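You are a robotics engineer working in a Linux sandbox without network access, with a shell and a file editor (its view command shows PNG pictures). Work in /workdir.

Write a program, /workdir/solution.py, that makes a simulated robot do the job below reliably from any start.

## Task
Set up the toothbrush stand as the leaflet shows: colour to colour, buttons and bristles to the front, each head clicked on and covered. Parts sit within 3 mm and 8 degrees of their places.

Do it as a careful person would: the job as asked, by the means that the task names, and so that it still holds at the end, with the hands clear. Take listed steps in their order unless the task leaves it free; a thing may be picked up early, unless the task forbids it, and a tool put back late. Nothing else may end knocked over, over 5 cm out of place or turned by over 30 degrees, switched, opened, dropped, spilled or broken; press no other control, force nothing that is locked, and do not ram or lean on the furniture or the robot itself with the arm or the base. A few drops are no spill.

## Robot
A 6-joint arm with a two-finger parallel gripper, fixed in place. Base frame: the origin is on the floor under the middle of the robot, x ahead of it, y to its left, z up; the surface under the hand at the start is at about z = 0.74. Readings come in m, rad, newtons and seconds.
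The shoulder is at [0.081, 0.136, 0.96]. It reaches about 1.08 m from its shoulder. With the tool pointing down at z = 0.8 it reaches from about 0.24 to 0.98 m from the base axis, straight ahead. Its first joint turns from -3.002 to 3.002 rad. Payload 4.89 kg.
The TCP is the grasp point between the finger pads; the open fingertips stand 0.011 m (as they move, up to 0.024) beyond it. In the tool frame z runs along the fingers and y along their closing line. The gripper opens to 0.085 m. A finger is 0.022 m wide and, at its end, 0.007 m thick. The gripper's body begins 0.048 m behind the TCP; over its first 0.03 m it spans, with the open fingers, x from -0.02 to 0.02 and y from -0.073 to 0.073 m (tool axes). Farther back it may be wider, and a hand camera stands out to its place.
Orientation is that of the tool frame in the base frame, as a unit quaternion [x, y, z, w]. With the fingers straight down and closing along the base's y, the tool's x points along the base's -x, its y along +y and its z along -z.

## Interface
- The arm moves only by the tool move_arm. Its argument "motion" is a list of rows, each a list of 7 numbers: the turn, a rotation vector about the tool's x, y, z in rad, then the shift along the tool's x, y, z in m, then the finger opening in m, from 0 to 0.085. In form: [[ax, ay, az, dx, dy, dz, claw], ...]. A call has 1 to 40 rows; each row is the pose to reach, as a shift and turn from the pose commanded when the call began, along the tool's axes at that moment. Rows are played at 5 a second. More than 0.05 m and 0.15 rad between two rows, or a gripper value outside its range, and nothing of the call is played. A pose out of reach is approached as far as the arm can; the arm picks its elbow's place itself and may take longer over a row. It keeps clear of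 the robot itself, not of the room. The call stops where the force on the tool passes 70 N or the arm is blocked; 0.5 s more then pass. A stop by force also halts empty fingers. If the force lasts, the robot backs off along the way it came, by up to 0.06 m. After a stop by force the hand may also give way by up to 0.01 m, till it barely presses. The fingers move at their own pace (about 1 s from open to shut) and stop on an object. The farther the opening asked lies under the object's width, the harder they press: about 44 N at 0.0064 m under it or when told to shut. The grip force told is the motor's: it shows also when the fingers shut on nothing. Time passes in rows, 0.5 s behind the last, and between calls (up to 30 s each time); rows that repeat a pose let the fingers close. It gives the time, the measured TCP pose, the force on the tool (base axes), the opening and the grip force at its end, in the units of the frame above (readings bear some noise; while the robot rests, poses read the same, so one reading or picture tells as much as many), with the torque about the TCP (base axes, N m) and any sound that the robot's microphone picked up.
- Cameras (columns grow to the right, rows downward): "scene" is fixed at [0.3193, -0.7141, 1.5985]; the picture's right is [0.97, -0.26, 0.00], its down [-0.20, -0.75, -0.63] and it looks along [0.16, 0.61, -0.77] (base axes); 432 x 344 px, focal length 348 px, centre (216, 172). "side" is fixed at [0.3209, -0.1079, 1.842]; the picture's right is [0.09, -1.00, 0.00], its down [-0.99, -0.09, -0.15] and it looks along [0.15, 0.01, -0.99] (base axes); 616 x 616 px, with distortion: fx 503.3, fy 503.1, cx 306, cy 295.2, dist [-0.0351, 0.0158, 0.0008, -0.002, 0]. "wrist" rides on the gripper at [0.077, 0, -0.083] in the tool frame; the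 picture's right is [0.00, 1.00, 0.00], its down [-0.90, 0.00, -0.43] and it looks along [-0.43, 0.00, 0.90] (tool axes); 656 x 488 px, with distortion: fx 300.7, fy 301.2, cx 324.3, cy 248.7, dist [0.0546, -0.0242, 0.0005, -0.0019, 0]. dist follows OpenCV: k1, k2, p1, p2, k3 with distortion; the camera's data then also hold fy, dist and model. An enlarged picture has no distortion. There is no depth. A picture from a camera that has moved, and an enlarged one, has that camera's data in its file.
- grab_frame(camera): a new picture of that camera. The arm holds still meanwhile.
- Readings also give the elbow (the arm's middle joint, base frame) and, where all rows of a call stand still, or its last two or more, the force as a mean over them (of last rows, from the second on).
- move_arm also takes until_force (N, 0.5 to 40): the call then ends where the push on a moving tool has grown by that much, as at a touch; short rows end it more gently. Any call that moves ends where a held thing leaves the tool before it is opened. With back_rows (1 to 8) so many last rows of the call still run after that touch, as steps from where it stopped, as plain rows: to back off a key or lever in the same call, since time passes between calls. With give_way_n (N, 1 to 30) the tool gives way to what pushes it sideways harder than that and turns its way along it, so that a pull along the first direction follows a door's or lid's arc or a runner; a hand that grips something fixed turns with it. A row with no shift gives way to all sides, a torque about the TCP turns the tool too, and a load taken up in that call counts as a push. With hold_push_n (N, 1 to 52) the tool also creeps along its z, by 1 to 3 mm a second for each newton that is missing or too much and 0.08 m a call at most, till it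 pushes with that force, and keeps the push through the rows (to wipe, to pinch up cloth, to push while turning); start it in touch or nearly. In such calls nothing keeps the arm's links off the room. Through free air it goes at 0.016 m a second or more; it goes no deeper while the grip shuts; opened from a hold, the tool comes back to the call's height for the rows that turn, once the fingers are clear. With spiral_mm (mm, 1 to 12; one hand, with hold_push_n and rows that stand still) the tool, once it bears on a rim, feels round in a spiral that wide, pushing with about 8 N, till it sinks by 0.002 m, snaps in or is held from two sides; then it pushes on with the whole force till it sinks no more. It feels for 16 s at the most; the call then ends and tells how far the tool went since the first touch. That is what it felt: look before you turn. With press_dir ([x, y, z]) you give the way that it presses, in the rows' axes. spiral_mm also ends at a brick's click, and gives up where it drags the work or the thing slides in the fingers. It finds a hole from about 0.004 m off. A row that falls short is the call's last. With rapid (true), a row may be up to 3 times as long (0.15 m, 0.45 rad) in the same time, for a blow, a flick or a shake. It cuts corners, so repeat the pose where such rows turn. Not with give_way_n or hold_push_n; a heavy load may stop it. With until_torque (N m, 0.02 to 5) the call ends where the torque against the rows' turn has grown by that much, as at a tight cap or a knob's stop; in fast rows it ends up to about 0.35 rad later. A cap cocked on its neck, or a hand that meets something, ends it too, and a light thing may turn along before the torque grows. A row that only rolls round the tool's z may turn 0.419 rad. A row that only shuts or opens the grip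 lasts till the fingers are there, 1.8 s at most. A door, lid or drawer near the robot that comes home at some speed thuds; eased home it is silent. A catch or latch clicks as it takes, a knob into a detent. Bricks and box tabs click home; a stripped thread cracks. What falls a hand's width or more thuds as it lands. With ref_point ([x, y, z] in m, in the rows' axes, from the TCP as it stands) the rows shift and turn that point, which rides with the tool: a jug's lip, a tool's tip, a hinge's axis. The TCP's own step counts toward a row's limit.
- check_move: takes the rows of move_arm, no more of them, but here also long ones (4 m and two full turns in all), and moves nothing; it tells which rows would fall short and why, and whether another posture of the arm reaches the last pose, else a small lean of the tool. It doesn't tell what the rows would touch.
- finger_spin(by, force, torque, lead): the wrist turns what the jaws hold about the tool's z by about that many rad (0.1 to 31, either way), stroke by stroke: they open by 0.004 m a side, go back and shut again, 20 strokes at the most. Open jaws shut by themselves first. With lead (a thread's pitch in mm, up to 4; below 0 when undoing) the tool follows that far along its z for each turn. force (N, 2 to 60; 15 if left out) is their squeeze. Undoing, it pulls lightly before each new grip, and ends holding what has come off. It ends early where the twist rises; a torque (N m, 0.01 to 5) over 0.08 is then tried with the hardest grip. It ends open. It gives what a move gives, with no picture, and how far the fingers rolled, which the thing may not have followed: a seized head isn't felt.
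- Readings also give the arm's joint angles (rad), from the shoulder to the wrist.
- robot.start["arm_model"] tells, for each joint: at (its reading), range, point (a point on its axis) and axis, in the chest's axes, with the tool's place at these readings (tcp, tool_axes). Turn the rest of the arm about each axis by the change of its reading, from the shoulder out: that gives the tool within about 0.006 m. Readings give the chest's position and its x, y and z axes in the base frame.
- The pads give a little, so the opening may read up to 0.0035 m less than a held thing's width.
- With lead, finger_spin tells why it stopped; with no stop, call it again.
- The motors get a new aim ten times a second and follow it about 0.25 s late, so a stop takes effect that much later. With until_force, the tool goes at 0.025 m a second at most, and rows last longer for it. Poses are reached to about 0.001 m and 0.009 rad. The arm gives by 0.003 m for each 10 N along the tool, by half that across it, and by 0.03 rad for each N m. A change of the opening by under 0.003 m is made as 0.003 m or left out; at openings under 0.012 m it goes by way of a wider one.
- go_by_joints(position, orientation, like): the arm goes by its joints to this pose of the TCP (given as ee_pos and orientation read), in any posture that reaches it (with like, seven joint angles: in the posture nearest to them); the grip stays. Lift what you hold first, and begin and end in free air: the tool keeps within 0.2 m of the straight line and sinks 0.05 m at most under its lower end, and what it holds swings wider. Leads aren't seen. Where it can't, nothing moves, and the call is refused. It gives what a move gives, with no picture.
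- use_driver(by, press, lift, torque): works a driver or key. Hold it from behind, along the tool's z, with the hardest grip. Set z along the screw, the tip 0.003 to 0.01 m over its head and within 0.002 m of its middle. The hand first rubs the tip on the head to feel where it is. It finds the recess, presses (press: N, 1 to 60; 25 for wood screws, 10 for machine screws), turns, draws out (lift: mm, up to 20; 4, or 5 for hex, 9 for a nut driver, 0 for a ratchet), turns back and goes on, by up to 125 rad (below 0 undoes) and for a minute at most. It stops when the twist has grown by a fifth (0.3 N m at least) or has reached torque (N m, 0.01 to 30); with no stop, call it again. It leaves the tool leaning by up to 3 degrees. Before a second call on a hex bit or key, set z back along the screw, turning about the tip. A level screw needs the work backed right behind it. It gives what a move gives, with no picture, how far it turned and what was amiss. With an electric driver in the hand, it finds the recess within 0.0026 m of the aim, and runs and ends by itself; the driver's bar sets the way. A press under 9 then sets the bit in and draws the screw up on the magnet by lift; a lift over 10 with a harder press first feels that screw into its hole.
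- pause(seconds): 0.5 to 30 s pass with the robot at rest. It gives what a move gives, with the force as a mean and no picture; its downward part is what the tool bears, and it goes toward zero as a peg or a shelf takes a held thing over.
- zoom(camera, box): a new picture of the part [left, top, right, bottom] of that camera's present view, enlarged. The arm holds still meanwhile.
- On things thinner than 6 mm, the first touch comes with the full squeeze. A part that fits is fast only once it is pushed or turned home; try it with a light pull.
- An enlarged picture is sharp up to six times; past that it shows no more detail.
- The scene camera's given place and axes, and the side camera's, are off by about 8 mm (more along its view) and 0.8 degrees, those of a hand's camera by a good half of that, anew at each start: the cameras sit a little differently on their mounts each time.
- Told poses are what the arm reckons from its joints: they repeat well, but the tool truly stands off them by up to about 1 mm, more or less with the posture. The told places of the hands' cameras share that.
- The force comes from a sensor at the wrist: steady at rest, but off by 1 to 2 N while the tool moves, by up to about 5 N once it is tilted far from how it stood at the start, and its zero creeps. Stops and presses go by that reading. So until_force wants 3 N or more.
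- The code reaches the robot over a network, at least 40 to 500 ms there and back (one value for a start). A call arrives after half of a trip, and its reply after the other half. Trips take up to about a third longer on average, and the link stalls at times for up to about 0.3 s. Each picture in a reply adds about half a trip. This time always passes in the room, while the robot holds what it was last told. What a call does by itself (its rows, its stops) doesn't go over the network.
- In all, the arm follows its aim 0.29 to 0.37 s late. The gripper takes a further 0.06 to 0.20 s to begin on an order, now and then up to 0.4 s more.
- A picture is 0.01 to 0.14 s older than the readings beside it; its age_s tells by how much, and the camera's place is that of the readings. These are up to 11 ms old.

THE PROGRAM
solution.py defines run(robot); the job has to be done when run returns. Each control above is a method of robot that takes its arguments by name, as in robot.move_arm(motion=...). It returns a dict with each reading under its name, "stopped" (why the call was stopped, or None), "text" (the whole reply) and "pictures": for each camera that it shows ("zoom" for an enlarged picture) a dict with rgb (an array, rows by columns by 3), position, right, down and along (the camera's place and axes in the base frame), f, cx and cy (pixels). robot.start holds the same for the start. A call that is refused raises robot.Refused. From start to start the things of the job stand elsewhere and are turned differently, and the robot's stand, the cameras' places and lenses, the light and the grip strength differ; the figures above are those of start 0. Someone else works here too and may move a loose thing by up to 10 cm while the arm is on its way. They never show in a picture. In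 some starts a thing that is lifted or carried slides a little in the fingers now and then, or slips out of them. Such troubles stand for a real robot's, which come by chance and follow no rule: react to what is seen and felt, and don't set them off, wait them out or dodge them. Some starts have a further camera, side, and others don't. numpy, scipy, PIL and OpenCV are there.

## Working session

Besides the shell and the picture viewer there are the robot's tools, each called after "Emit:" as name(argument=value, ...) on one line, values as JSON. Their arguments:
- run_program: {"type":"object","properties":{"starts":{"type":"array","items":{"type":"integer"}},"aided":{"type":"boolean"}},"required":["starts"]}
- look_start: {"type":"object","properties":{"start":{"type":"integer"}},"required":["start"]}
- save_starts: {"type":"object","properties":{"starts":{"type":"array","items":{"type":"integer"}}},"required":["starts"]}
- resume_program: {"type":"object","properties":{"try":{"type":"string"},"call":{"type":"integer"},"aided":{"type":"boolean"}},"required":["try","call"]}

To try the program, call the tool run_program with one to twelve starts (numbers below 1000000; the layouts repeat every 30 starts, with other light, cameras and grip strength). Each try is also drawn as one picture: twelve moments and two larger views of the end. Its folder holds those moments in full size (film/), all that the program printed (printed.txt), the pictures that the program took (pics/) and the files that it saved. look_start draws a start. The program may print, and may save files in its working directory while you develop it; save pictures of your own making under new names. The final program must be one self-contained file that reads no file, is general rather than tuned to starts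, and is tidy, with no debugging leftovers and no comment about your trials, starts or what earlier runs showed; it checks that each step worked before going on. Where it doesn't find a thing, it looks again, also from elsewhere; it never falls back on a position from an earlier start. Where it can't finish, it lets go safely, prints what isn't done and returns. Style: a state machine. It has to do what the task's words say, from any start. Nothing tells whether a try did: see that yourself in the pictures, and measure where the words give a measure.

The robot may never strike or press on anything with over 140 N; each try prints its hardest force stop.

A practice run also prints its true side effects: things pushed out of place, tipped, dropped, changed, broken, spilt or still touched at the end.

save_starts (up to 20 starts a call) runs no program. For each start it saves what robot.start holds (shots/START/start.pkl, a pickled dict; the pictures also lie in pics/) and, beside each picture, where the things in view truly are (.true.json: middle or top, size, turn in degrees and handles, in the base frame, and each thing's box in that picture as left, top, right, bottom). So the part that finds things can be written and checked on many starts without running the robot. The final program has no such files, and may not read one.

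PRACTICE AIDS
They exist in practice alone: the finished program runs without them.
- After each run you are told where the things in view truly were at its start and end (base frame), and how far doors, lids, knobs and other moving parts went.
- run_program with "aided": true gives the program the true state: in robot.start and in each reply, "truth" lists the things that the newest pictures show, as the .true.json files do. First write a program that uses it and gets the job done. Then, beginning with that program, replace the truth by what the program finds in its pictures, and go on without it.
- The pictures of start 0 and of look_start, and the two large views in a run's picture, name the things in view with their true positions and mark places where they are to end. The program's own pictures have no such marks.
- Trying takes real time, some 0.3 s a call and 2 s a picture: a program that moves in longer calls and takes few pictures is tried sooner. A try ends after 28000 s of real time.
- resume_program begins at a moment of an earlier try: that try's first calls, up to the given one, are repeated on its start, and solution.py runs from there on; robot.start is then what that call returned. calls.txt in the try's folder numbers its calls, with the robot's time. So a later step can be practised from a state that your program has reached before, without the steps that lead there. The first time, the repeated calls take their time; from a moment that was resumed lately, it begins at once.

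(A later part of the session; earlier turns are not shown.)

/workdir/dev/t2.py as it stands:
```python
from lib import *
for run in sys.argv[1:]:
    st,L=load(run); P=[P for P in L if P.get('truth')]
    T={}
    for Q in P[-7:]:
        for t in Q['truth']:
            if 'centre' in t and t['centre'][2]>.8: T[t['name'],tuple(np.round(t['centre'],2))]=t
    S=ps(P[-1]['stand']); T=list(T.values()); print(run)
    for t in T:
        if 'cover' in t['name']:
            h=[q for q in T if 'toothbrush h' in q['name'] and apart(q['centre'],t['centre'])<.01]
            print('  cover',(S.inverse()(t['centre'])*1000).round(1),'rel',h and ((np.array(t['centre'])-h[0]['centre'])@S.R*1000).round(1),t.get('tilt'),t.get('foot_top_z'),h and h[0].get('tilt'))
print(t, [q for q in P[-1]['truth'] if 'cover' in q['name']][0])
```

Emit:
run_program(starts=[32,33,34,36,37,38,39,40,41,42,43,46], aided=true)

```text
start 32: the program ran to its end; ended at 1019 s after 461 calls; force stops 0; side effects: none; picture: runs/022_start32/film.png
truly, at the start (base frame, m): toothbrush stand middle [0.601, -0.036, 0.754], turned 147.0 degrees; red toothbrush handle middle [0.582, 0.206, 0.818], turned -88.0 degrees; head cover middle [0.46, -0.236, 0.756], turned -87.0 degrees; yellow toothbrush handle middle [0.667, 0.131, 0.818], turned -127.0 degrees; head cover middle [0.405, -0.223, 0.756], turned -26.0 degrees; green toothbrush handle middle [0.638, 0.311, 0.818], turned -29.0 degrees; head cover middle [0.469, -0.325, 0.756], turned 92.0 degrees; blue toothbrush handle middle [0.439, 0.17, 0.818], turned -106.0 degrees; head cover middle [0.478, -0.414, 0.756], turned -60.0 degrees; rinse cup middle [0.817, 0.196, 0.779], turned -145.0 degrees; toothpaste tube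 middle [0.56, 0.28, 0.8], turned 26.0 degrees; floss pot middle [0.749, -0.226, 0.764], turned -25.0 degrees; rinse cup middle [0.638, -0.42, 0.779], turned 168.0 degrees; red brush head middle [0.626, -0.285, 0.786], turned -79.0 degrees; yellow brush head middle [0.609, -0.199, 0.786], turned -79.0 degrees; green brush head middle [0.635, -0.329, 0.786], turned -79.0 degrees
truly, at the end (base frame, m): toothbrush stand middle [0.601, -0.036, 0.754], turned 147.0 degrees; red toothbrush handle middle [0.692, -0.051, 0.826], turned 146.0 degrees; head cover middle [0.692, -0.053, 0.941], turned 179.0 degrees; yellow toothbrush handle middle [0.645, -0.02, 0.826], turned 143.0 degrees; head cover middle [0.645, -0.021, 0.941], turned 58.0 degrees; green toothbrush handle middle [0.599, 0.01, 0.826], turned 147.0 degrees; head cover middle [0.598, 0.009, 0.941], turned 74.0 degrees; blue toothbrush handle middle [0.551, 0.042, 0.826], turned 147.0 degrees; head cover middle [0.55, 0.04, 0.942], turned 71.0 degrees; rinse cup middle [0.658, -0.109, 0.787], turned -163.0 degrees; toothpaste tube middle [0.606, -0.074, 0.808], turned -34.0 degrees; floss pot middle [0.564, -0.048, 0.772], turned -137.0 degrees; rinse cup middle [0.511, -0.012, 0.787], turned -166.0 degrees; red brush head middle [0.692, -0.051, 0.919], turned 148.0 degrees; yellow brush head middle [0.645, -0.02, 0.919], turned 148.0 degrees; green brush head middle [0.599, 0.01, 0.919], turned 147.0 degrees
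grasp: the fingers didn't shut on the floss
verify: the red handle is off by 0.2 mm and 5 degrees
carry: the arm was stopped (stopped in row 4: the held thing left the tool; the commanded pose is now the measured one)
aim: the green handle can't be made out in the fingers
The stand is set up.
pictures 154 real 1712 s

start 33: the simulator could not run this start; take another

start 34: the program ran to its end; ended at 712 s after 348 calls; force stops 0; side effects: none; picture: runs/022_start34/film.png
truly, at the start (base frame, m): toothbrush stand middle [0.697, -0.12, 0.754], turned -86.0 degrees; red toothbrush handle middle [0.591, 0.153, 0.818], turned -68.0 degrees; head cover middle [0.645, -0.3, 0.756], turned 97.0 degrees; yellow toothbrush handle middle [0.746, 0.105, 0.818], turned -146.0 degrees; head cover middle [0.511, -0.329, 0.756], turned -90.0 degrees; green toothbrush handle middle [0.704, 0.171, 0.818], turned -36.0 degrees; head cover middle [0.634, -0.357, 0.756], turned -98.0 degrees; blue toothbrush handle middle [0.622, 0.062, 0.818], turned -101.0 degrees; head cover middle [0.597, -0.499, 0.756], turned -104.0 degrees; rinse cup middle [0.542, -0.151, 0.779], turned -129.0 degrees; toothpaste tube middle [0.708, 0.328, 0.8], turned 133.0 degrees; floss pot middle [0.81, -0.258, 0.764], turned 20.0 degrees; rinse cup middle [0.813, -0.427, 0.779], turned -138.0 degrees; red brush head middle [0.738, -0.426, 0.786], turned -89.0 degrees; yellow brush head middle [0.736, -0.338, 0.786], turned -89.0 degrees; green brush head middle [0.739, -0.47, 0.786], turned -89.0 degrees
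truly, at the end (base frame, m): toothbrush stand middle [0.697, -0.12, 0.754], turned -86.0 degrees; red toothbrush handle middle [0.655, -0.039, 0.826], turned -87.0 degrees; head cover middle [0.656, -0.04, 0.941], turned -124.0 degrees; yellow toothbrush handle middle [0.658, -0.095, 0.826], turned -86.0 degrees; head cover middle [0.663, -0.15, 0.942], turned -41.0 degrees; green toothbrush handle middle [0.661, -0.15, 0.826], turned -86.0 degrees; head cover middle [0.659, -0.095, 0.941], turned 160.0 degrees; blue toothbrush handle middle [0.665, -0.207, 0.826], turned -86.0 degrees; head cover middle [0.666, -0.207, 0.941], turned -41.0 degrees; rinse cup middle [0.721, -0.03, 0.787], turned -111.0 degrees; toothpaste tube middle [0.725, -0.093, 0.808], turned 94.0 degrees; floss pot middle [0.729, -0.143, 0.772], turned -21.0 degrees; rinse cup middle [0.732, -0.206, 0.787], turned -119.0 degrees; red brush head middle [0.655, -0.039, 0.919], turned -86.0 degrees; yellow brush head middle [0.658, -0.095, 0.919], turned -84.0 degrees; green brush head middle [0.661, -0.15, 0.919], turned -87.0 degrees
The stand is set up.
pictures 113 real 1439 s

start 36: the program ran to its end; ended at 700 s after 340 calls; force stops 0; side effects: none; picture: runs/022_start36/film.png
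truly, at the start (base frame, m): toothbrush stand middle [0.559, 0.011, 0.754], turned -100.0 degrees; red toothbrush handle middle [0.398, 0.165, 0.818], turned -72.0 degrees; head cover middle [0.518, -0.23, 0.756], turned -82.0 degrees; yellow toothbrush handle middle [0.524, 0.213, 0.818], turned -134.0 degrees; head cover middle [0.582, -0.272, 0.756], turned -116.0 degrees; green toothbrush handle middle [0.596, 0.323, 0.818], turned -64.0 degrees; head cover middle [0.416, -0.263, 0.756], turned -99.0 degrees; blue toothbrush handle middle [0.432, 0.103, 0.818], turned -101.0 degrees; head cover middle [0.437, -0.41, 0.756], turned -127.0 degrees; rinse cup middle [0.809, 0.242, 0.779], turned 115.0 degrees; toothpaste tube middle [0.689, 0.178, 0.8], turned 93.0 degrees; floss pot middle [0.52, -0.367, 0.764], turned 96.0 degrees; rinse cup middle [0.615, -0.376, 0.779], turned 6.0 degrees; red brush head middle [0.717, -0.184, 0.786], turned -102.0 degrees; yellow brush head middle [0.735, -0.098, 0.786], turned -102.0 degrees; green brush head middle [0.708, -0.227, 0.786], turned -102.0 degrees
truly, at the end (base frame, m): toothbrush stand middle [0.559, 0.01, 0.754], turned -100.0 degrees; red toothbrush handle middle [0.538, 0.1, 0.826], turned -100.0 degrees; head cover middle [0.54, 0.099, 0.942], turned -47.0 degrees; yellow toothbrush handle middle [0.528, 0.045, 0.826], turned -100.0 degrees; head cover middle [0.529, 0.044, 0.942], turned -96.0 degrees; green toothbrush handle middle [0.518, -0.01, 0.826], turned -100.0 degrees; head cover middle [0.519, -0.011, 0.941], turned -34.0 degrees; blue toothbrush handle middle [0.507, -0.066, 0.826], turned -101.0 degrees; head cover middle [0.509, -0.067, 0.942], turned -77.0 degrees; rinse cup middle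 [0.604, 0.091, 0.787], turned 91.0 degrees; toothpaste tube middle [0.593, 0.03, 0.808], turned -100.0 degrees; floss pot middle [0.584, -0.02, 0.772], turned 57.0 degrees; rinse cup middle [0.572, -0.082, 0.787], turned 26.0 degrees; red brush head middle [0.538, 0.1, 0.919], turned -101.0 degrees; yellow brush head middle [0.528, 0.045, 0.92], turned -100.0 degrees; green brush head middle [0.518, -0.01, 0.919], turned -101.0 degrees
The stand is set up.
pictures 111 real 1432 s

start 37: the simulator could not run this start; take another

start 38: the program ran to its end; ended at 727 s after 342 calls; force stops 0; side effects: none; picture: runs/022_start38/film.png
truly, at the start (base frame, m): toothbrush stand middle [0.621, -0.039, 0.754], turned -86.0 degrees; red toothbrush handle middle [0.636, 0.205, 0.818], turned -60.0 degrees; head cover middle [0.639, -0.264, 0.756], turned -60.0 degrees; yellow toothbrush handle middle [0.779, 0.115, 0.818], turned -130.0 degrees; head cover middle [0.559, -0.279, 0.756], turned 11.0 degrees; green toothbrush handle middle [0.583, 0.264, 0.818], turned -95.0 degrees; head cover middle [0.678, -0.214, 0.756], turned 88.0 degrees; blue toothbrush handle middle [0.511, 0.116, 0.818], turned -108.0 degrees; head cover middle [0.652, -0.371, 0.756], turned -93.0 degrees; rinse cup middle [0.787, 0.024, 0.779], turned -35.0 degrees; toothpaste tube middle [0.721, 0.196, 0.8], turned -5.0 degrees; floss pot middle [0.502, -0.193, 0.764], turned -8.0 degrees; rinse cup middle [0.884, -0.378, 0.779], turned -15.0 degrees; red brush head middle [0.788, -0.297, 0.786], turned -72.0 degrees; yellow brush head middle [0.761, -0.214, 0.786], turned -72.0 degrees; green brush head middle [0.802, -0.339, 0.786], turned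 -72.0 degrees
truly, at the end (base frame, m): toothbrush stand middle [0.621, -0.039, 0.754], turned -86.0 degrees; red toothbrush handle middle [0.578, 0.043, 0.826], turned -85.0 degrees; head cover middle [0.583, -0.014, 0.942], turned 65.0 degrees; yellow toothbrush handle middle [0.582, -0.014, 0.826], turned -86.0 degrees; head cover middle [0.588, -0.069, 0.941], turned 61.0 degrees; green toothbrush handle middle [0.586, -0.069, 0.826], turned -89.0 degrees; head cover middle [0.58, 0.043, 0.941], turned -148.0 degrees; blue toothbrush handle middle [0.591, -0.125, 0.826], turned -85.0 degrees; head cover middle [0.593, -0.125, 0.942], turned 31.0 degrees; rinse cup middle [0.644, 0.051, 0.787], turned -15.0 degrees; toothpaste tube middle [0.649, -0.011, 0.808], turned -86.0 degrees; floss pot middle [0.652, -0.062, 0.772], turned -34.0 degrees; rinse cup middle [0.657, -0.124, 0.787], turned -11.0 degrees; red brush head middle [0.578, 0.043, 0.919], turned -86.0 degrees; yellow brush head middle [0.582, -0.014, 0.919], turned -87.0 degrees; green brush head middle [0.586, -0.069, 0.919], turned -84.0 degrees
The stand is set up.
pictures 111 real 1467 s

start 39: the simulator could not run this start; take another

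start 40: the simulator could not run this start; take another

start 41: the program ran to its end; ended at 825 s after 365 calls; force stops 0; side effects: none; picture: runs/022_start41/film.png
truly, at the start (base frame, m): toothbrush stand middle [0.678, -0.099, 0.754], turned -77.0 degrees; red toothbrush handle middle [0.5, 0.138, 0.818], turned -77.0 degrees; head cover middle [0.513, -0.226, 0.756], turned -62.0 degrees; yellow toothbrush handle middle [0.6, 0.118, 0.818], turned -104.0 degrees; head cover middle [0.53, -0.36, 0.756], turned -87.0 degrees; green toothbrush handle middle [0.608, 0.191, 0.818], turned -104.0 degrees; head cover middle [0.565, -0.408, 0.756], turned -63.0 degrees; blue toothbrush handle middle [0.55, 0.08, 0.818], turned -98.0 degrees; head cover middle [0.55, -0.467, 0.756], turned -65.0 degrees; rinse cup middle [0.52, -0.033, 0.779], turned 118.0 degrees; toothpaste tube middle [0.717, 0.072, 0.8], turned -175.0 degrees; floss pot middle [0.838, -0.494, 0.764], turned -14.0 degrees; rinse cup middle [0.76, -0.422, 0.779], turned -60.0 degrees; red brush head middle [0.647, -0.448, 0.786], turned -99.0 degrees; yellow brush head middle [0.66, -0.361, 0.786], turned -99.0 degrees; green brush head middle [0.64, -0.491, 0.786], turned -99.0 degrees
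truly, at the end (base frame, m): toothbrush stand middle [0.678, -0.099, 0.754], turned -77.0 degrees; red toothbrush handle middle [0.623, -0.026, 0.826], turned -77.0 degrees; head cover middle [0.625, -0.026, 0.941], turned -95.0 degrees; yellow toothbrush handle middle [0.636, -0.08, 0.826], turned -77.0 degrees; head cover middle [0.638, -0.079, 0.941], turned -58.0 degrees; green toothbrush handle middle [0.649, -0.135, 0.826], turned -77.0 degrees; head cover middle [0.65, -0.134, 0.941], turned -5.0 degrees; blue toothbrush handle middle [0.662, -0.189, 0.826], turned -78.0 degrees; head cover middle [0.663, -0.189, 0.941], turned 8.0 degrees; rinse cup middle [0.687, -0.006, 0.787], turned 162.0 degrees; toothpaste tube middle [0.701, -0.067, 0.808], turned 103.0 degrees; floss pot middle [0.713, -0.116, 0.772], turned -61.0 degrees; rinse cup middle [0.727, -0.177, 0.787], turned -46.0 degrees; red brush head middle [0.623, -0.026, 0.919], turned -75.0 degrees; yellow brush head middle [0.636, -0.08, 0.919], turned -75.0 degrees; green brush head middle [0.649, -0.135, 0.919], turned -76.0 degrees
grasp: the fingers didn't shut on the cover
The stand is set up.
pictures 120 real 1534 s

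start 42: the program ran to its end; ended at 721 s after 339 calls; force stops 0; side effects: none; picture: runs/022_start42/film.png
truly, at the start (base frame, m): toothbrush stand middle [0.639, 0.0, 0.754], turned -91.0 degrees; red toothbrush handle middle [0.54, 0.269, 0.818], turned -85.0 degrees; head cover middle [0.528, -0.164, 0.756], turned -64.0 degrees; yellow toothbrush handle middle [0.753, 0.099, 0.818], turned -121.0 degrees; head cover middle [0.611, -0.288, 0.756], turned -82.0 degrees; green toothbrush handle middle [0.756, 0.22, 0.818], turned -42.0 degrees; head cover middle [0.61, -0.347, 0.756], turned -26.0 degrees; blue toothbrush handle middle [0.498, 0.202, 0.818], turned -98.0 degrees; head cover middle [0.497, -0.379, 0.756], turned -91.0 degrees; rinse cup middle [0.627, 0.296, 0.779], turned -131.0 degrees; toothpaste tube middle [0.814, 0.306, 0.8], turned -33.0 degrees; floss pot middle [0.525, -0.044, 0.764], turned -57.0 degrees; rinse cup middle [0.729, -0.437, 0.779], turned 126.0 degrees; red brush head middle [0.76, -0.297, 0.786], turned -127.0 degrees; yellow brush head middle [0.813, -0.227, 0.786], turned -127.0 degrees; green brush head middle [0.733, -0.332, 0.786], turned -127.0 degrees
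truly, at the end (base frame, m): toothbrush stand middle [0.639, 0.0, 0.754], turned -91.0 degrees; red toothbrush handle middle [0.604, 0.085, 0.826], turned -91.0 degrees; head cover middle [0.605, 0.085, 0.941], turned -171.0 degrees; yellow toothbrush handle middle [0.603, 0.028, 0.826], turned -90.0 degrees; head cover middle [0.604, 0.028, 0.941], turned 173.0 degrees; green toothbrush handle middle [0.602, -0.028, 0.826], turned -91.0 degrees; head cover middle [0.604, -0.028, 0.941], turned 3.0 degrees; blue toothbrush handle middle [0.601, -0.084, 0.826], turned -91.0 degrees; head cover middle [0.603, -0.084, 0.941], turned -62.0 degrees; rinse cup middle [0.671, 0.087, 0.787], turned -118.0 degrees; toothpaste tube middle [0.67, 0.025, 0.808], turned -91.0 degrees; floss pot middle [0.669, -0.027, 0.772], turned -118.0 degrees; rinse cup middle [0.668, -0.089, 0.787], turned 158.0 degrees; red brush head middle [0.604, 0.085, 0.919], turned -91.0 degrees; yellow brush head middle [0.603, 0.028, 0.919], turned -91.0 degrees; green brush head middle [0.602, -0.028, 0.919], turned -90.0 degrees
The stand is set up.
pictures 112 real 1445 s

start 43: the simulator could not run this start; take another

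start 46: the program ran to its end; ended at 790 s after 344 calls; force stops 0; side effects: none; picture: runs/022_start46/film.png
truly, at the start (base frame, m): toothbrush stand middle [0.592, -0.023, 0.754], turned -85.0 degrees; red toothbrush handle middle [0.608, 0.173, 0.818], turned -112.0 degrees; head cover middle [0.456, -0.132, 0.756], turned -27.0 degrees; yellow toothbrush handle middle [0.479, 0.032, 0.818], turned -99.0 degrees; head cover middle [0.427, -0.23, 0.756], turned -109.0 degrees; green toothbrush handle middle [0.509, 0.281, 0.818], turned -92.0 degrees; head cover middle [0.527, -0.381, 0.756], turned -75.0 degrees; blue toothbrush handle middle [0.447, 0.124, 0.818], turned -127.0 degrees; head cover middle [0.427, -0.41, 0.756], turned 4.0 degrees; rinse cup middle [0.662, 0.297, 0.779], turned 29.0 degrees; toothpaste tube middle [0.492, 0.216, 0.8], turned -34.0 degrees; floss pot middle [0.546, -0.32, 0.764], turned -82.0 degrees; rinse cup middle [0.441, -0.502, 0.779], turned -73.0 degrees; red brush head middle [0.626, -0.294, 0.786], turned -80.0 degrees; yellow brush head middle [0.61, -0.207, 0.786], turned -80.0 degrees; green brush head middle [0.634, -0.337, 0.786], turned -80.0 degrees
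truly, at the end (base frame, m): toothbrush stand middle [0.592, -0.023, 0.754], turned -85.0 degrees; red toothbrush handle middle [0.548, 0.057, 0.826], turned -84.0 degrees; head cover middle [0.55, 0.057, 0.941], turned 7.0 degrees; yellow toothbrush handle middle [0.553, 0.002, 0.826], turned -85.0 degrees; head cover middle [0.555, 0.002, 0.941], turned -89.0 degrees; green toothbrush handle middle [0.557, -0.054, 0.826], turned -84.0 degrees; head cover middle [0.559, -0.053, 0.941], turned 169.0 degrees; blue toothbrush handle middle [0.562, -0.11, 0.826], turned -80.0 degrees; head cover middle [0.564, -0.11, 0.941], turned 21.0 degrees; rinse cup middle [0.614, 0.068, 0.787], turned 3.0 degrees; toothpaste tube middle [0.619, 0.005, 0.808], turned -85.0 degrees; floss pot middle [0.624, -0.046, 0.772], turned -107.0 degrees; rinse cup middle [0.629, -0.108, 0.787], turned -39.0 degrees; red brush head middle [0.548, 0.057, 0.919], turned -83.0 degrees; yellow brush head middle [0.553, 0.002, 0.919], turned -83.0 degrees; green brush head middle [0.557, -0.054, 0.919], turned -83.0 degrees
The stand is set up.
pictures 113 real 1505 s
```

```bash
cd /workdir; free -m; ls -la runs | grep 022; for s in 33 37 39 40 43; do echo $s; ls runs/022_start$s 2>/dev/null; tail -3 runs/022_start$s/dbg.txt 2>/dev/null; done; dmesg 2>/dev/null | tail -5
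```

```text
               total        used        free      shared  buff/cache   available
Mem:            3984         361        3351          13         500        3622
Swap:              0           0           0
drwxr-xr-x  4 agent agent 4096 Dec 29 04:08 022_start32
drwxr-xr-x  4 agent agent 4096 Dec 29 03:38 022_start33
drwxr-xr-x  4 agent agent 4096 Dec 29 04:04 022_start34
drwxr-xr-x  4 agent agent 4096 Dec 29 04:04 022_start36
drwxr-xr-x  4 agent agent 4096 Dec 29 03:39 022_start37
drwxr-xr-x  4 agent agent 4096 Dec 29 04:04 022_start38
drwxr-xr-x  4 agent agent 4096 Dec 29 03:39 022_start39
drwxr-xr-x  4 agent agent 4096 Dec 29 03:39 022_start40
drwxr-xr-x  4 agent agent 4096 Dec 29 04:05 022_start41
drwxr-xr-x  4 agent agent 4096 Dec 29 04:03 022_start42
drwxr-xr-x  4 agent agent 4096 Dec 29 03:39 022_start43
drwxr-xr-x  4 agent agent 4096 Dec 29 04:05 022_start46
33
dbg.txt
pics
printed.txt
solution.py
[36]    read blue handle (0.81, [0.424, 0.117, 0.808], 0)
[36]    read cup (0.85, [0.533, -0.518, 0.779], 0) (0.83, [0.766, 0.262, 0.779], 0)
[36]    read cup (0.83, [0.766, 0.262, 0.779], 0)
37
dbg.txt
pics
printed.txt
solution.py
[33]    play 19  [ 0.5507 -0.0377  0.9521] e [-0.1 -0.5 -0.1] F [-0.6, 0.0, -0.2] w 0.0851 g 0.1000  
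[35]    play 12  [ 0.6013 -0.1021  0.9725] e [0.4 0.1 0.3] F [0.1, 1.0, 0.5] w 0.0851 g 0.1000  
[36] calibrated 8 (array([ 0.6162, -0.0905,  0.7399]), np.float64(107.88749331298024), 0.00017712889982738616) [ 0.0055 -0.0022  0.0051  0.0098 -0.0036 -0.0039]
39
dbg.txt
pics
printed.txt
solution.py
[33]    play 19  [ 0.6348 -0.0481  0.9521] e [0.1 0.6 0.1] F [-0.2, 0.4, -0.8] w 0.0851 g 0.0000  
[35]    play 12  [ 0.6836 -0.1134  0.9718] e [-0.7 -0.1 -0.2] F [-1.0, 0.7, -0.3] w 0.0851 g 0.1000  
[36] calibrated 8 (array([ 0.7053, -0.1081,  0.7403]), np.float64(-87.59714951620484), 0.00018824691809948387) [ 0.0033  0.0003  0.009   0.0029 -0.0031  0.0072]
40
dbg.txt
pics
printed.txt
solution.py
[15]    read cup (0.72, [0.473, 0.073, 0.779], 0)
[15]    read tube (0.63, [0.445, 0.346, 0.8], 0) (0.34, [0.84, -0.323, 0.8], 0)
[15]    read floss (0.56, [0.629, -0.465, 0.764], 0)
43
dbg.txt
pics
printed.txt
solution.py
[33]    play 19  [0.593  0.0506 0.9512] e [ 0.1 -0.2 -0.4] F [0.6, 0.0, 0.8] w 0.0853 g 0.1000  
[35]    play 12  [ 0.6516 -0.0058  0.9716] e [-0.3 -0.3 -0.1] F [0.4, 0.1, -0.8] w 0.0853 g 0.0000  
[36] calibrated 8 (array([0.67  , 0.0029, 0.7401]), np.float64(-92.91665473051208), 0.00011270865839710728) [ 0.0007  0.0008  0.0023  0.006  -0.0057  0.0025]
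```

```bash
cd /workdir && for s in 32 34 36 38 41 42 46; do echo "--- $s"; grep -E "TROUBLE|VERIFY +(red|yellow|green|blue) handle|VERIFY cover" runs/022_start$s/dbg.txt | cut -c1-170; done; cd dev; python3 t2.py 022_start32 022_start34 022_start36 022_start38 022_start41 022_start42 022_start46 | cut -c1-200
```

```text
--- 32
[73] !! TROUBLE GRASP the fingers didn't shut on the floss
[138] == VERIFY red handle t 312.3000
[144]    VERIFY red handle off 0.2169 lean 0.0000 angle 5.3911 seated True
[158] == VERIFY red handle t 357.6000
[164]    VERIFY red handle off 0.5894 lean 0.0000 angle 0.1696 seated True
[175] !! TROUBLE CARRY the arm was stopped (stopped in row 4: the held thing left the tool; the commanded pose is now the measured one)
[213] == VERIFY yellow handle t 483.4000
[215]    VERIFY yellow handle off 1.3177 lean 0.0000 angle 4.1720 seated True
[230] !! TROUBLE AIM the green handle can't be made out in the fingers
[272] == VERIFY green handle t 624.7000
[274]    VERIFY green handle off 0.7554 lean 0.0000 angle 0.4052 seated True
[291] == VERIFY blue handle t 669.0000
[293]    VERIFY blue handle off 0.7923 lean 0.0000 angle 0.0961 seated True
[408] == VERIFY cover on the red head t 895.4000
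[409]    VERIFY cover on the red head off 1.6725 lean 0.5035 angle 0.5035 seated True
[423] == VERIFY cover on the yellow head t 929.1000
[424]    VERIFY cover on the yellow head off 1.3723 lean 0.3975 angle 0.3975 seated True
[439] == VERIFY cover on the green head t 966.4000
[440]    VERIFY cover on the green head off 1.6870 lean 0.7789 angle 0.7789 seated True
[455] == VERIFY cover on the blue head t 1001.6000
[456]    VERIFY cover on the blue head off 1.6366 lean 0.1289 angle 0.1289 seated True
--- 34
[115] == VERIFY red handle t 249.6000
[117]    VERIFY red handle off 0.9772 lean 0.0000 angle 0.1312 seated True
[135] == VERIFY yellow handle t 292.9000
[137]    VERIFY yellow handle off 0.5820 lean 0.0000 angle 0.3035 seated True
[153] == VERIFY green handle t 331.6000
[155]    VERIFY green handle off 0.3439 lean 0.0000 angle 0.8335 seated True
[171] == VERIFY blue handle t 371.4000
[173]    VERIFY blue handle off 1.0553 lean 0.0000 angle 0.9225 seated True
[296] == VERIFY cover on the red head t 594.1000
[297]    VERIFY cover on the red head off 1.8750 lean 0.1925 angle 0.1925 seated True
[311] == VERIFY cover on the yellow head t 627.8000
[312]    VERIFY cover on the yellow head off 1.0878 lean 0.2336 angle 0.2336 seated True
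[326] == VERIFY cover on the green head t 662.8000
[327]    VERIFY cover on the green head off 2.0569 lean 0.1029 angle 0.1029 seated True
[341] == VERIFY cover on the blue head t 695.3000
[342]    VERIFY cover on the blue head off 2.4733 lean 0.6846 angle 0.6846 seated True
--- 36
[116] == VERIFY red handle t 263.2000
[118]    VERIFY red handle off 0.4673 lean 0.0000 angle 0.7585 seated True
[136] == VERIFY yellow handle t 305.3000
[138]    VERIFY yellow handle off 0.3697 lean 0.0000 angle 0.2792 seated True
[154] == VERIFY green handle t 344.4000
[156]    VERIFY green handle off 0.4670 lean 0.0000 angle 0.1012 seated True
[172] == VERIFY blue handle t 382.0000
[174]    VERIFY blue handle off 0.4689 lean 0.0000 angle 0.7867 seated True
[288] == VERIFY cover on the red head t 585.7000
[289]    VERIFY cover on the red head off 1.8752 lean 1.1530 angle 1.1530 seated True
[303] == VERIFY cover on the yellow head t 618.5000
[304]    VERIFY cover on the yellow head off 2.2241 lean 0.1831 angle 0.1831 seated True
[318] == VERIFY cover on the green head t 651.2000
[319]    VERIFY cover on the green head off 1.9578 lean 0.0819 angle 0.0819 seated True
[333] == VERIFY cover on the blue head t 683.8000
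[334]    VERIFY cover on the blue head off 2.2816 lean 0.2532 angle 0.2532 seated True
--- 38
[115] == VERIFY red handle t 260.6000
[117]    VERIFY red handle off 0.9159 lean 0.0000 angle 0.0821 seated True
[133] == VERIFY yellow handle t 298.6000
[135]    VERIFY yellow handle off 0.3819 lean 0.0000 angle 0.9731 seated True
[151] == VERIFY green handle t 339.8000
[153]    VERIFY green handle off 0.4319 lean 0.0000 angle 4.3650 seated True
[169] == VERIFY blue handle t 379.9000
[171]    VERIFY blue handle off 0.4749 lean 0.0000 angle 0.6371 seated True
[290] == VERIFY cover on the red head t 600.1000
[291]    VERIFY cover on the red head off 1.7775 lean 1.2541 angle 1.2541 seated True
[305] == VERIFY cover on the yellow head t 639.3000
[306]    VERIFY cover on the yellow head off 2.0159 lean 0.2529 angle 0.2529 seated True
[320] == VERIFY cover on the green head t 673.9000
[321]    VERIFY cover on the green head off 1.8600 lean 0.1416 angle 0.1416 seated True
[335] == VERIFY cover on the blue head t 711.1000
[336]    VERIFY cover on the blue head off 2.0796 lean 1.8998 angle 1.8998 seated True
--- 41
[115] == VERIFY red handle t 284.4000
[117]    VERIFY red handle off 0.4631 lean 0.0000 angle 0.1737 seated True
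[133] == VERIFY yellow handle t 326.9000
[135]    VERIFY yellow handle off 0.6141 lean 0.0000 angle 0.7642 seated True
[151] == VERIFY green handle t 369.6000
[153]    VERIFY green handle off 0.2538 lean 0.0000 angle 1.0773 seated True
[169] == VERIFY blue handle t 412.6000
[171]    VERIFY blue handle off 0.6145 lean 0.0000 angle 0.5960 seated True
[283] !! TROUBLE GRASP the fingers didn't shut on the cover
[313] == VERIFY cover on the red head t 698.8000
[314]    VERIFY cover on the red head off 1.9857 lean 1.9582 angle 1.9582 seated True
[328] == VERIFY cover on the yellow head t 735.2000
[329]    VERIFY cover on the yellow head off 1.9332 lean 2.7293 angle 2.7293 seated True
[343] == VERIFY cover on the green head t 771.3000
[344]    VERIFY cover on the green head off 2.0460 lean 4.3233 angle 4.3233 seated True
[358] == VERIFY cover on the blue head t 807.3000
[359]    VERIFY cover on the blue head off 1.9361 lean 2.0226 angle 2.0226 seated True
--- 42
[115] == VERIFY red handle t 264.6000
[117]    VERIFY red handle off 0.8611 lean 0.0000 angle 0.4669 seated True
[133] == VERIFY yellow handle t 304.4000
[135]    VERIFY yellow handle off 0.6062 lean 0.0000 angle 1.0994 seated True
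[151] == VERIFY green handle t 345.4000
[153]    VERIFY green handle off 0.5700 lean 0.0000 angle 0.2147 seated True
[169] == VERIFY blue handle t 385.9000
[171]    VERIFY blue handle off 0.1623 lean 0.0000 angle 0.3541 seated True
[287] == VERIFY cover on the red head t 601.1000
[288]    VERIFY cover on the red head off 2.3300 lean 1.2725 angle 1.2725 seated True
[302] == VERIFY cover on the yellow head t 638.4000
[303]    VERIFY cover on the yellow head off 2.0311 lean 0.1224 angle 0.1224 seated True
[317] == VERIFY cover on the green head t 671.5000
[318]    VERIFY cover on the green head off 2.2080 lean 1.8733 angle 1.8733 seated True
[332] == VERIFY cover on the blue head t 704.8000
[333]    VERIFY cover on the blue head off 2.0664 lean 0.1479 angle 0.1479 seated True
--- 46
[118] == VERIFY red handle t 299.7000
[120]    VERIFY red handle off 0.4189 lean 0.0000 angle 1.0862 seated True
[136] == VERIFY yellow handle t 340.1000
[138]    VERIFY yellow handle off 0.8772 lean 0.0000 angle 0.4231 seated True
[154] == VERIFY green handle t 382.3000
[156]    VERIFY green handle off 0.2599 lean 0.0000 angle 0.1234 seated True
[174] == VERIFY blue handle t 428.5000
[176]    VERIFY blue handle off 0.5884 lean 0.0000 angle 3.8634 seated True
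[292] == VERIFY cover on the red head t 659.7000
[293]    VERIFY cover on the red head off 1.6846 lean 1.2741 angle 1.2741 seated True
[307] == VERIFY cover on the yellow head t 696.0000
[308]    VERIFY cover on the yellow head off 2.2656 lean 2.6622 angle 2.6622 seated True
[322] == VERIFY cover on the green head t 734.0000
[323]    VERIFY cover on the green head off 2.1991 lean 2.1937 angle 2.1937 seated True
[337] == VERIFY cover on the blue head t 771.0000
[338]    VERIFY cover on the blue head off 2.5772 lean 0.5035 angle 0.5035 seated True
022_start32
  cover [-85.2 -36.2 201.5] rel [ -1.1   1.7 115. ] 1 [0.925, 0.958] 0
  cover [-28.4 -37.  201.5] rel [ -0.6   0.8 115. ] 0 [0.925, 0.958] 0
  cover [ 27.4 -36.  201.5] rel [  0.3   1.4 115. ] 1 [0.925, 0.958] 0
  cover [ 83.1 -35.1 264.5] rel [ -1.7   2.5 178. ] 0 [0.988, 1.021] 0
  cover [ 84.3 -36.8 250.5] rel [ -0.6   0.8 164. ] 0 [0.973, 1.006] 0
  cover [ 84.5 -35.4 202.5] rel [ -0.3   2.2 116. ] 0 [0.925, 0.958] 0
022_start34
  cover [-83.3 -35.  201.3] rel [  1.1   0.9 115. ] 0 [0.925, 0.958] 0
  cover [ 27.  -34.8 202.3] rel [  0.1   2.  116. ] 0 [0.925, 0.958] 0
  cover [-28.2 -35.4 201.3] rel [  0.1   1.  115. ] 0 [0.925, 0.958] 0
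  cover [ 84.  -35.4 264.3] rel [  0.1   1.  178. ] 0 [0.987, 1.02] 0
  cover [ 84.  -35.4 249.3] rel [  0.1   1.  163. ] 0 [0.972, 1.005] 0
  cover [ 84.  -35.4 201.3] rel [  0.1   1.  115. ] 0 [0.925, 0.958] 0
022_start36
  cover [-83.1 -33.2 202.3] rel [  0.6   2.1 116. ] 2 [0.925, 0.959] 0
  cover [-27.1 -34.3 202.3] rel [  0.8   1.2 116. ] 0 [0.925, 0.959] 0
  cover [ 28.8 -34.5 201.3] rel [  0.8   1.2 115. ] 0 [0.925, 0.958] 0
  cover [ 84.9 -35.6 263.3] rel [ -0.2   1.  177. ] 0 [0.987, 1.02] 0
  cover [ 84.9 -35.6 249.3] rel [ -0.2   1.  163. ] 0 [0.972, 1.006] 0
  cover [ 85.7 -34.4 202.3] rel [  0.6   2.1 116. ] 1 [0.925, 0.958] 0
022_start38
  cover [-27.7 -36.2 201.6] rel [  0.1   1.  116. ] 1 [0.925, 0.958] 0
  cover [ 27.5 -35.3 200.6] rel [  0.1   2.  115. ] 1 [0.925, 0.958] 0
  cover [-84.8 -35.  200.6] rel [  0.1   2.  115. ] 2 [0.924, 0.958] 0
  cover [ 83.5 -36.5 262.6] rel [  0.   0. 177.] 0 [0.987, 1.02] 0
  cover [ 83.6 -35.5 248.6] rel [  0.1   1.  163. ] 0 [0.973, 1.006] 0
  cover [ 83.7 -34.5 201.6] rel [  0.1   2.  116. ] 2 [0.924, 0.959] 0
022_start41
  cover [-83.3 -34.3 201.5] rel [  0.5   1.9 115. ] 2 [0.924, 0.959] 0
  cover [-28.7 -33.8 201.5] rel [ -0.5   2.2 115. ] 3 [0.924, 0.959] 0
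  cover [ 27.6 -34.7 201.5] rel [ -0.7   1.2 115. ] 5 [0.924, 0.959] 0
  cover [ 84.1 -34.6 263.5] rel [  0.2   1.  177. ] 0 [0.987, 1.02] 0
  cover [ 84.1 -34.6 250.5] rel [  0.2   1.  164. ] 1 [0.973, 1.006] 0
  cover [ 84.1 -34.6 201.5] rel [  0.2   1.  115. ] 3 [0.924, 0.959] 0
022_start42
  cover [-84.5 -34.4 200.7] rel [ -0.   2. 115.] 2 [0.925, 0.958] 0
  cover [-27.5 -35.4 200.7] rel [ -0.   1. 115.] 0 [0.925, 0.958] 0
  cover [ 28.5 -34.4 200.7] rel [ -0.   2. 115.] 2 [0.924, 0.958] 0
  cover [ 84.6 -35.3 264.7] rel [ -0.   1. 179.] 0 [0.988, 1.021] 0
  cover [ 84.6 -35.3 249.7] rel [ -0.   1. 164.] 0 [0.973, 1.006] 0
  cover [-84.5 -35.4 200.7] rel [ -0.   1. 115.] 1 [0.925, 0.958] 0
  cover [ 84.5 -34.3 200.7] rel [ -0.   2. 115.] 1 [0.925, 0.958] 0
022_start46
  cover [-82.5 -35.3 201.2] rel [  0.2   2.  115. ] 2 [0.925, 0.958] 0
  cover [-27.3 -34.9 201.2] rel [  0.2   2.  115. ] 3 [0.924, 0.959] 0
  cover [ 27.8 -35.4 201.2] rel [ -0.8   2.1 115. ] 2 [0.924, 0.959] 0
  cover [ 83.1 -34.9 265.2] rel [ -1.8   2.2 179. ] 0 [0.988, 1.021] 0
  cover [ 84.1 -35.  249.2] rel [ -0.8   2.1 163. ] 0 [0.973, 1.006] 0
  cover [ 85.  -35.  201.2] rel [  0.2   2.  115. ] 0 [0.925, 0.958] 0
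{'name': 'head cover', 'centre': [0.564, -0.11, 0.941], 'size': [0.025, 0.025, 0.033], 'yaw': 21.0, 'tilt': 0, 'foot_top_z': [0.925, 0.958]} {'name': 'head cover', 'centre': [0.55, 0.057, 0.941], 'siz
```

```bash
cd /workdir && sed -n '/^\[6[0-9]\]/p;/^\[7[0-6]\]/p' runs/022_start32/dbg.txt | cut -c1-230; echo; sed -n '/^\[27[0-9]\]/p;/^\[28[0-6]\]/p' runs/022_start41/dbg.txt | cut -c1-230
```

```text
[60]    TRUE rinse cup [ 0.512 -0.012  0.896] -166.0000 {'tilt': 0, 'foot_top_z': [0.856, 0.935]}
[60]    held cup | foot [-0.1 -0.2 -0. ] turn [-0.1 -0.1] share 0.73 175 | foot [-0.1 -0.2 -0. ] turn [-0.1 -0.1] share 0.73 175 | foot [-0.1 -0.2 -0. ] turn [-0.1 -0.1] share 0.73 175
[60]    stand [-0.5323 -0.1906  0.    ] -0.1065 1.0000 104
[61]    play 5  [ 0.512  -0.0124  0.8537] e [ 0.7  0.  -0.2] F [0.4, -0.1, -0.3] w 0.0548 g 20.8000  
[61] == AIM right cup t 144.0000
[62]    TRUE rinse cup [ 0.512 -0.012  0.825] -166.0000 {'tilt': 0, 'foot_top_z': [0.786, 0.864]}
[62]    held cup | foot [-0.3  0.1  0.1] turn [0.  0.1] share 0.79 189 | foot [-0.3  0.1  0.1] turn [0.  0.1] share 0.79 189 | foot [-0.3  0.1  0.1] turn [0.  0.1] share 0.79 189
[62]    stand [-0.5577 -0.4099  0.    ] -0.0604 0.9902 101
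[62] == INSERT right cup t 144.0000
[63]    play 18 {'until_force': 4} [ 0.5114 -0.0128  0.8161] e [-0.  -0.   4.3] F [0.5, 0.4, 1.1] w 0.0548 g 21.6000 stopped in row 18: the force on the tool changed b 
[63]    left 0.3157 True
[63] == RELEASE right cup t 150.5000
[64]    play 2  [ 0.5114 -0.0128  0.8161] e [0. 0. 0.] F [0.3, 0.3, 0.7] w 0.0718 g 0.0000  
[65]    play 5  [ 0.5112 -0.0126  0.8795] e [-0.2  0.2  0. ] F [0.3, 0.0, -0.3] w 0.0718 g 0.0000  
[65] == VERIFY right cup t 154.6000
[66]    TRUE rinse cup [ 0.511 -0.012  0.787] -166.0000 {'tilt': 0, 'foot_top_z': [0.748, 0.826]}
[66]    locate cup moved [0.0128 0.215 ] at [ 0.5112 -0.0124] yaw 26.6 share 0.9373 254 colour 0.2877
[66]    VERIFY right cup off 0.2154 lean 0.0000 angle 0.0000 seated True
[66] == CHOOSE right cup t 154.6000
[66] == INSPECT floss t 154.6000
[66] == APPROACH floss t 154.6000
[66]    plan 0.0480  az -30.0000 tilt 0.0000
[67]    play 10  [ 0.7486 -0.2266  0.876 ] e [-0.1  0.4 -0.6] F [-0.1, 0.1, -0.3] w 0.0477 g 0.1000  
[68]    there? floss 0.8515
[68]    there? red head 0.9614
[68]    there? green head 0.8389
[68]    there? blue head 0.8794
[69]    locate floss moved [-0.0463  1.0996] at [ 0.7486 -0.2259] yaw 0.0 share 0.9412 176 colour 0.9576
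[69] == GRASP floss t 158.5000
[70]    play 4  [ 0.7486 -0.2259  0.8176] e [-0. -0.  1.] F [0.1, 0.0, 0.3] w 0.0477 g 0.0000  
[71]    play 7 {'until_force': 5} [ 0.7488 -0.2262  0.7873] e [ 0.2 -0.3 -0.2] F [0.1, 0.2, 0.2] w 0.0477 g 0.1000  
[72]    play 2  [ 0.7488 -0.2262  0.7874] e [ 0.1 -0.2 -0. ] F [0.3, 0.4, 0.0] w 0.0314 g 0.0000  
[73]    play 2  [ 0.7488 -0.2261  0.7875] e [ 0.1 -0.1  0.1] F [0.1, 0.6, 0.3] w 0.0289 g 0.1000  
[73] !! TROUBLE GRASP the fingers didn't shut on the floss
[73] == RECOVER floss t 167.6000
[74]    play 2  [ 0.7488 -0.2261  0.7874] e [ 0.1 -0.1 -0. ] F [0.1, 0.3, 0.1] w 0.0477 g 0.0000  
[74] == SURVEY floss t 169.4000
[75]    play 3  [ 0.749  -0.2261  0.8667] e [ 0.3 -0.1  0.4] F [0.4, 0.1, -0.3] w 0.0477 g 0.0000  
[76]    play 12  [ 0.4541 -0.0788  1.0796] e [1.1 1.1 0.1] F [0.5, 0.0, -0.4] w 0.0851 g 0.1000  

[270]    play 2  [ 0.662  -0.1901  0.9503] e [ 0.5  0.  11.5] F [-1.5, 0.8, 23.0] w 0.0109 g 46.1000  
[271]    play 2  [ 0.6616 -0.1902  0.9445] e [ 0.1 -0.1  8.7] F [-0.4, 0.2, 18.1] w 0.0109 g 45.5000   snap
[272]    play 2  [ 0.6617 -0.1902  0.9445] e [ 0.2 -0.1  3.5] F [0.2, 0.1, 8.0] w 0.0109 g 46.2000  
[273]    play 2  [ 0.6615 -0.19    0.9445] e [0.  0.1 1.4] F [0.3, -0.4, 3.6] w 0.0109 g 45.9000  
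[273] == RELEASE blue head t 608.5000
[274]    play 2  [ 0.6614 -0.1898  0.9433] e [-0.1  0.3  0.2] F [0.3, -0.6, 0.1] w 0.0213 g 0.1000  
[275]    play 5  [ 0.6615 -0.1901  1.0165] e [0.  0.  0.1] F [-0.2, -0.9, -0.4] w 0.0213 g 0.0000  
[275] == VERIFY blue head t 612.4000
[276]    locate blue head moved [ 0.072  -0.3187] at [ 0.6614 -0.1899] yaw -76.8 share 0.7736 82 colour 0.5733
[276]    VERIFY blue head off 0.3986 lean 0.0000 angle 0.0000 seated True
[276] == CHOOSE blue head t 612.4000
[276] == INSPECT cover on the red head t 612.4000
[276] == APPROACH cover on the red head t 612.4000
[276]    plan 0.0290  az -75.0000 tilt 0.0000
[277]    play 15  [ 0.5114 -0.2248  1.0073] e [0.1 0.9 0.2] F [0.0, -1.2, 0.3] w 0.0372 g 0.1000  
[278]    there? cover 0.9406
[278]    there? cover 0.9323
[278]    there? cover 0.9123
[278]    there? green head 0.6542
[278]    there? blue head 0.7292
[279]    locate cover moved [ 0.8262 -0.55  ] at [ 0.5121 -0.2263] yaw 0.0 share 0.8852 108 colour 0.9269
[279] == GRASP cover on the red head t 620.5000
[280]    play 10  [ 0.5113 -0.2261  0.8025] e [-0.8  0.2 -0.4] F [-0.8, 0.1, 0.7] w 0.0372 g 0.2000  
[281]    play 8 {'until_force': 5} [ 0.5121 -0.2266  0.7692] e [ 0.  -0.3  0.7] F [0.0, -1.1, 0.1] w 0.0372 g 0.1000  
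[282]    play 2  [ 0.5122 -0.2267  0.7679] e [ 0.1 -0.3 -0.8] F [0.3, -0.4, 0.7] w 0.0213 g 0.1000  
[283]    play 2  [ 0.5122 -0.2267  0.7679] e [ 0.1 -0.3 -0.8] F [0.5, -0.2, 0.6] w 0.0185 g 0.0000  
[283] !! TROUBLE GRASP the fingers didn't shut on the cover
[283] == RECOVER cover on the red head t 631.8000
[284]    play 2  [ 0.5122 -0.2267  0.7679] e [ 0.1 -0.3 -0.8] F [0.3, -0.4, 0.5] w 0.0372 g 0.0000  
[284] == SURVEY cover on the red head t 633.7000
[285]    play 7  [ 0.5117 -0.2265  0.9957] e [-0.4 -0.1  0.3] F [-0.3, 0.3, -0.1] w 0.0372 g 0.0000  
[286]    play 12  [ 0.453  -0.079   1.0795] e [-0.   0.9  0. ] F [-0.2, -0.7, 0.0] w 0.0851 g 0.0000  
```

```bash
cd /workdir && sed -n '/^\[16[5-9]\]/,/^\[27[5]\]/p' runs/022_start32/dbg.txt | grep -v "play\|there?\| read " | cut -c1-260
```

```text
[167]    locate yellow handle moved [0.2156 0.7726] at [0.6673 0.1309] yaw 0.0 share 0.7178 145 colour 0.8194
[167]    front -126.8703 0.9284 0.6631
[167] == APPROACH yellow handle t 379.1000
[167]    plan 0.1140  az -1.8703 tilt 15.0000
[170]    locate yellow handle moved [0.1346 0.1435] at [0.6674 0.131 ] yaw -126.9 share 0.7956 144 colour 0.7602
[170] == GRASP yellow handle t 382.1000
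[174] == CARRY yellow handle t 392.6000
[175] !! TROUBLE CARRY the arm was stopped (stopped in row 4: the held thing left the tool; the commanded pose is now the measured one)
[175] == RECOVER yellow handle t 394.4000
[177] == SURVEY yellow handle t 397.8000
[179]    TRUE yellow toothbrush handle [0.678 0.142 0.818] -140.0000 {'tilt': 0, 'foot_top_z': [0.74, 0.897]}
[191]    stand stays? 0.5804 585 0.0013
[191] == CHOOSE yellow handle t 420.6000
[191] == EXAMINE yellow handle t 420.6000
[195]    examine yellow handle lean 0 yaw 0 [0.6778 0.1422 0.8073] share 0.6304 249 colour 0.8747
[195]    examine yellow handle lean 89 yaw 15 [0.6607 0.1931 0.7533] share 0.1285 60 colour 0.3864
[195]    examine yellow handle lean 90 yaw 97 [0.7319 0.1488 0.7534] share 0.2250 108 colour 0.3519
[195]    examine yellow handle lean 89 yaw -165 [0.6588 0.1997 0.7535] share 0.1585 78 colour 0.3283
[195]    examine yellow handle lean 91 yaw -82 [0.7301 0.1491 0.7534] share 0.1776 84 colour 0.4118
[195] == INSPECT yellow handle t 438.5000
[197]    locate yellow handle moved [-0.1531 -0.1852] at [0.6776 0.142 ] yaw 0.0 share 0.6847 139 colour 0.8410
[197]    front -138.3822 0.8864 0.4963
[199]    locate yellow handle moved [0.2312 0.1837] at [0.6778 0.1422] yaw -138.4 share 0.8069 163 colour 0.7737
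[199]    front -140.1050 0.9284 0.9994
[199] == APPROACH yellow handle t 449.9000
[199]    plan 0.1140  az -15.1050 tilt 15.0000
[202]    locate yellow handle moved [0.1662 0.0351] at [0.678  0.1422] yaw -140.1 share 0.7765 139 colour 0.7760
[202] == GRASP yellow handle t 453.6000
[206] == CARRY yellow handle t 464.5000
[207] == AIM yellow handle t 468.5000
[208]    TRUE yellow toothbrush handle [ 0.644 -0.02   1.013] 143.0000 {'tilt': 0, 'foot_top_z': [0.935, 1.092]}
[208]    held yellow handle | foot [-0.2 -0.1 -0.6] turn [-0.1  0.1] share 0.77 125 | foot [-0.2 -0.1 -0.7] turn [-0.1  0.2] share 0.75 125 | foot [-0.2 -0.1 -0.7] turn [-0.1  0.2] share 0.75 123
[208]    stand [ 0.4035 -0.4303  0.    ] 0.0244 0.9172 144
[209] == AIM yellow handle t 473.0000
[210]    TRUE yellow toothbrush handle [ 0.646 -0.02   0.865] 142.0000 {'tilt': 0, 'foot_top_z': [0.786, 0.943]}
[210]    held yellow handle | foot [0.  0.1 0.1] turn [ 0.1 -0.1] share 0.69 111 | foot [0.  0.1 0.1] turn [ 0.1 -0.1] share 0.69 111 | foot [0.  0.1 0.1] turn [ 0.  -0.1] share 0.68 112
[210]    stand [ 0.1266 -0.8222  0.    ] -0.0370 0.8199 132
[210] == INSERT yellow handle t 473.0000
[211]    left -0.2030 True
[211] == RELEASE yellow handle t 479.4000
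[213] == VERIFY yellow handle t 483.4000
[215]    TRUE yellow toothbrush handle [ 0.645 -0.02   0.826] 143.0000 {'tilt': 0, 'foot_top_z': [0.748, 0.905]}
[215]    locate yellow handle moved [-0.5141  1.2133] at [ 0.645  -0.0196] yaw 146.5 share 0.7117 116 colour 0.6211
[215]    front 142.2805 0.8701 0.9978
[215]    VERIFY yellow handle off 1.3177 lean 0.0000 angle 4.1720 seated True
[215] == CHOOSE yellow handle t 485.9000
[215] == INSPECT green handle t 485.9000
[218]    locate green handle moved [0.1958 0.4271] at [0.6381 0.3108] yaw 0.0 share 0.6355 129 colour 0.6109
[218]    front -31.0406 0.4850 0.8423
[218] == APPROACH green handle t 493.8000
[218]    plan 0.1140  az 23.9594 tilt 15.0000
[221]    locate green handle moved [-0.0953  0.0381] at [0.638  0.3108] yaw -31.0 share 0.7681 106 colour 0.7662
[221] == GRASP green handle t 497.2000
[225] == CARRY green handle t 508.1000
[227] == AIM green handle t 516.4000
[228]    TRUE green toothbrush handle [0.599 0.01  1.013] 149.0000 {'tilt': 1, 'foot_top_z': [0.934, 1.092]}
[228]    held green handle | foot [-0.3  0.5 -0.6] turn [0.3 0.3] share 0.72 101 | foot [-0.3  0.5 -0.6] turn [0.3 0.3] share 0.72 101 | foot [-0.3  0.5 -0.6] turn [0.3 0.3] share 0.72 101
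[228]    stand [-0.6661  0.0616  0.    ] 0.0441 0.8816 134
[229] == AIM green handle t 520.8000
[230]    TRUE green toothbrush handle [0.599 0.011 0.865] 149.0000 {'tilt': 0, 'foot_top_z': [0.787, 0.944]}
[230]    held green handle | foot [-0.6  0.2  0.3] turn [0.1 0.2] share 0.45 64 | foot [-0.6  0.2  0.3] turn [0.1 0.2] share 0.45 64 | foot [-0.6  0.3  0.3] turn [0.1 0.2] share 0.47 67
[230] !! TROUBLE AIM the green handle can't be made out in the fingers
[230] == RECOVER green handle t 520.8000
[230] == SET_DOWN green handle t 520.8000
[233]    TRUE green toothbrush handle [0.609 0.21  0.869] -58.0000 {'tilt': 0, 'foot_top_z': [0.79, 0.948]}
[233]    held green handle | foot [-0.1 -0.4  0. ] turn [-0.2  0.1] share 0.69 99 | foot [-0.1 -0.4  0. ] turn [-0.2  0.1] share 0.69 99 | foot [-0.1 -0.4  0. ] turn [-0.2  0.1] share 0.70 98
[233]    bare? 190 [0. 0. 0. 0. 0. 0. 0. 0. 1. 1.]
[237] == CHOOSE green handle t 542.5000
[237] == SURVEY green handle t 542.5000
[239]    TRUE green toothbrush handle [0.61  0.21  0.818] -59.0000 {'tilt': 0, 'foot_top_z': [0.74, 0.897]}
[251]    stand stays? 0.5910 500 0.0013
[251] == CHOOSE green handle t 566.0000
[251] == EXAMINE green handle t 566.0000
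[255]    examine green handle lean 0 yaw 0 [0.6097 0.2102 0.8067] share 0.6906 279 colour 0.6857
[255]    examine green handle lean 91 yaw 15 [0.5902 0.2602 0.7534] share 0.1517 71 colour 0.1945
[255]    examine green handle lean 89 yaw 115 [0.6589 0.232  0.7538] share 0.2300 112 colour 0.2905
[255]    examine green handle lean 91 yaw -162 [0.5885 0.2596 0.7529] share 0.1571 77 colour 0.2281
[255]    examine green handle lean 90 yaw -66 [0.6566 0.2308 0.7536] share 0.1875 87 colour 0.3565
[255] == INSPECT green handle t 581.4000
[257]    locate green handle moved [-0.0451  0.373 ] at [0.6097 0.2106] yaw 0.0 share 0.7241 147 colour 0.6898
[257]    front -59.0543 0.9347 0.9789
[257] == APPROACH green handle t 588.4000
[257]    plan 0.1140  az -4.0543 tilt 15.0000
[260]    locate green handle moved [ 0.0597 -0.3898] at [0.6097 0.2102] yaw -59.1 share 0.8058 112 colour 0.7269
[260] == GRASP green handle t 591.9000
[264] == CARRY green handle t 602.2000
[266] == AIM green handle t 610.1000
[267]    held green handle | foot [ 0.4 -0.1 -0.6] turn [-0.  -0.1] share 0.73 102 | foot [ 0.4 -0.  -0.6] turn [-0.  -0.1] share 0.73 102 | foot [ 0.4 -0.  -0.6] turn [ 0.  -0.1] share 0.73 102
[267]    stand [-0.49    0.1746  0.    ] 0.0205 0.9085 139
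[268] == AIM green handle t 614.5000
[269]    held green handle | foot [-0.6  0.4  0.3] turn [0.2 0.2] share 0.56 79 | foot [-0.6  0.4  0.3] turn [0.2 0.2] share 0.56 79 | foot [-0.6  0.4  0.2] turn [0.2 0.2] share 0.57 81
[269]    stand [-0.8555  0.3928  0.    ] 0.0518 0.9040 113
[269] == INSERT green handle t 614.5000
[270]    left -0.2808 True
[270] == RELEASE green handle t 620.6000
[272] == VERIFY green handle t 624.7000
[274]    TRUE green toothbrush handle [0.598 0.01  0.826] 147.0000 {'tilt': 0, 'foot_top_z': [0.748, 0.905]}
[274]    locate green handle moved [ 0.1695 -0.7361] at [0.5982 0.0098] yaw 146.5 share 0.6503 106 colour 0.5845
[274]    front 146.0992 0.9221 0.9999
[274]    VERIFY green handle off 0.7554 lean 0.0000 angle 0.4052 seated True
[274] == CHOOSE green handle t 627.5000
[274] == INSPECT blue handle t 627.5000
```

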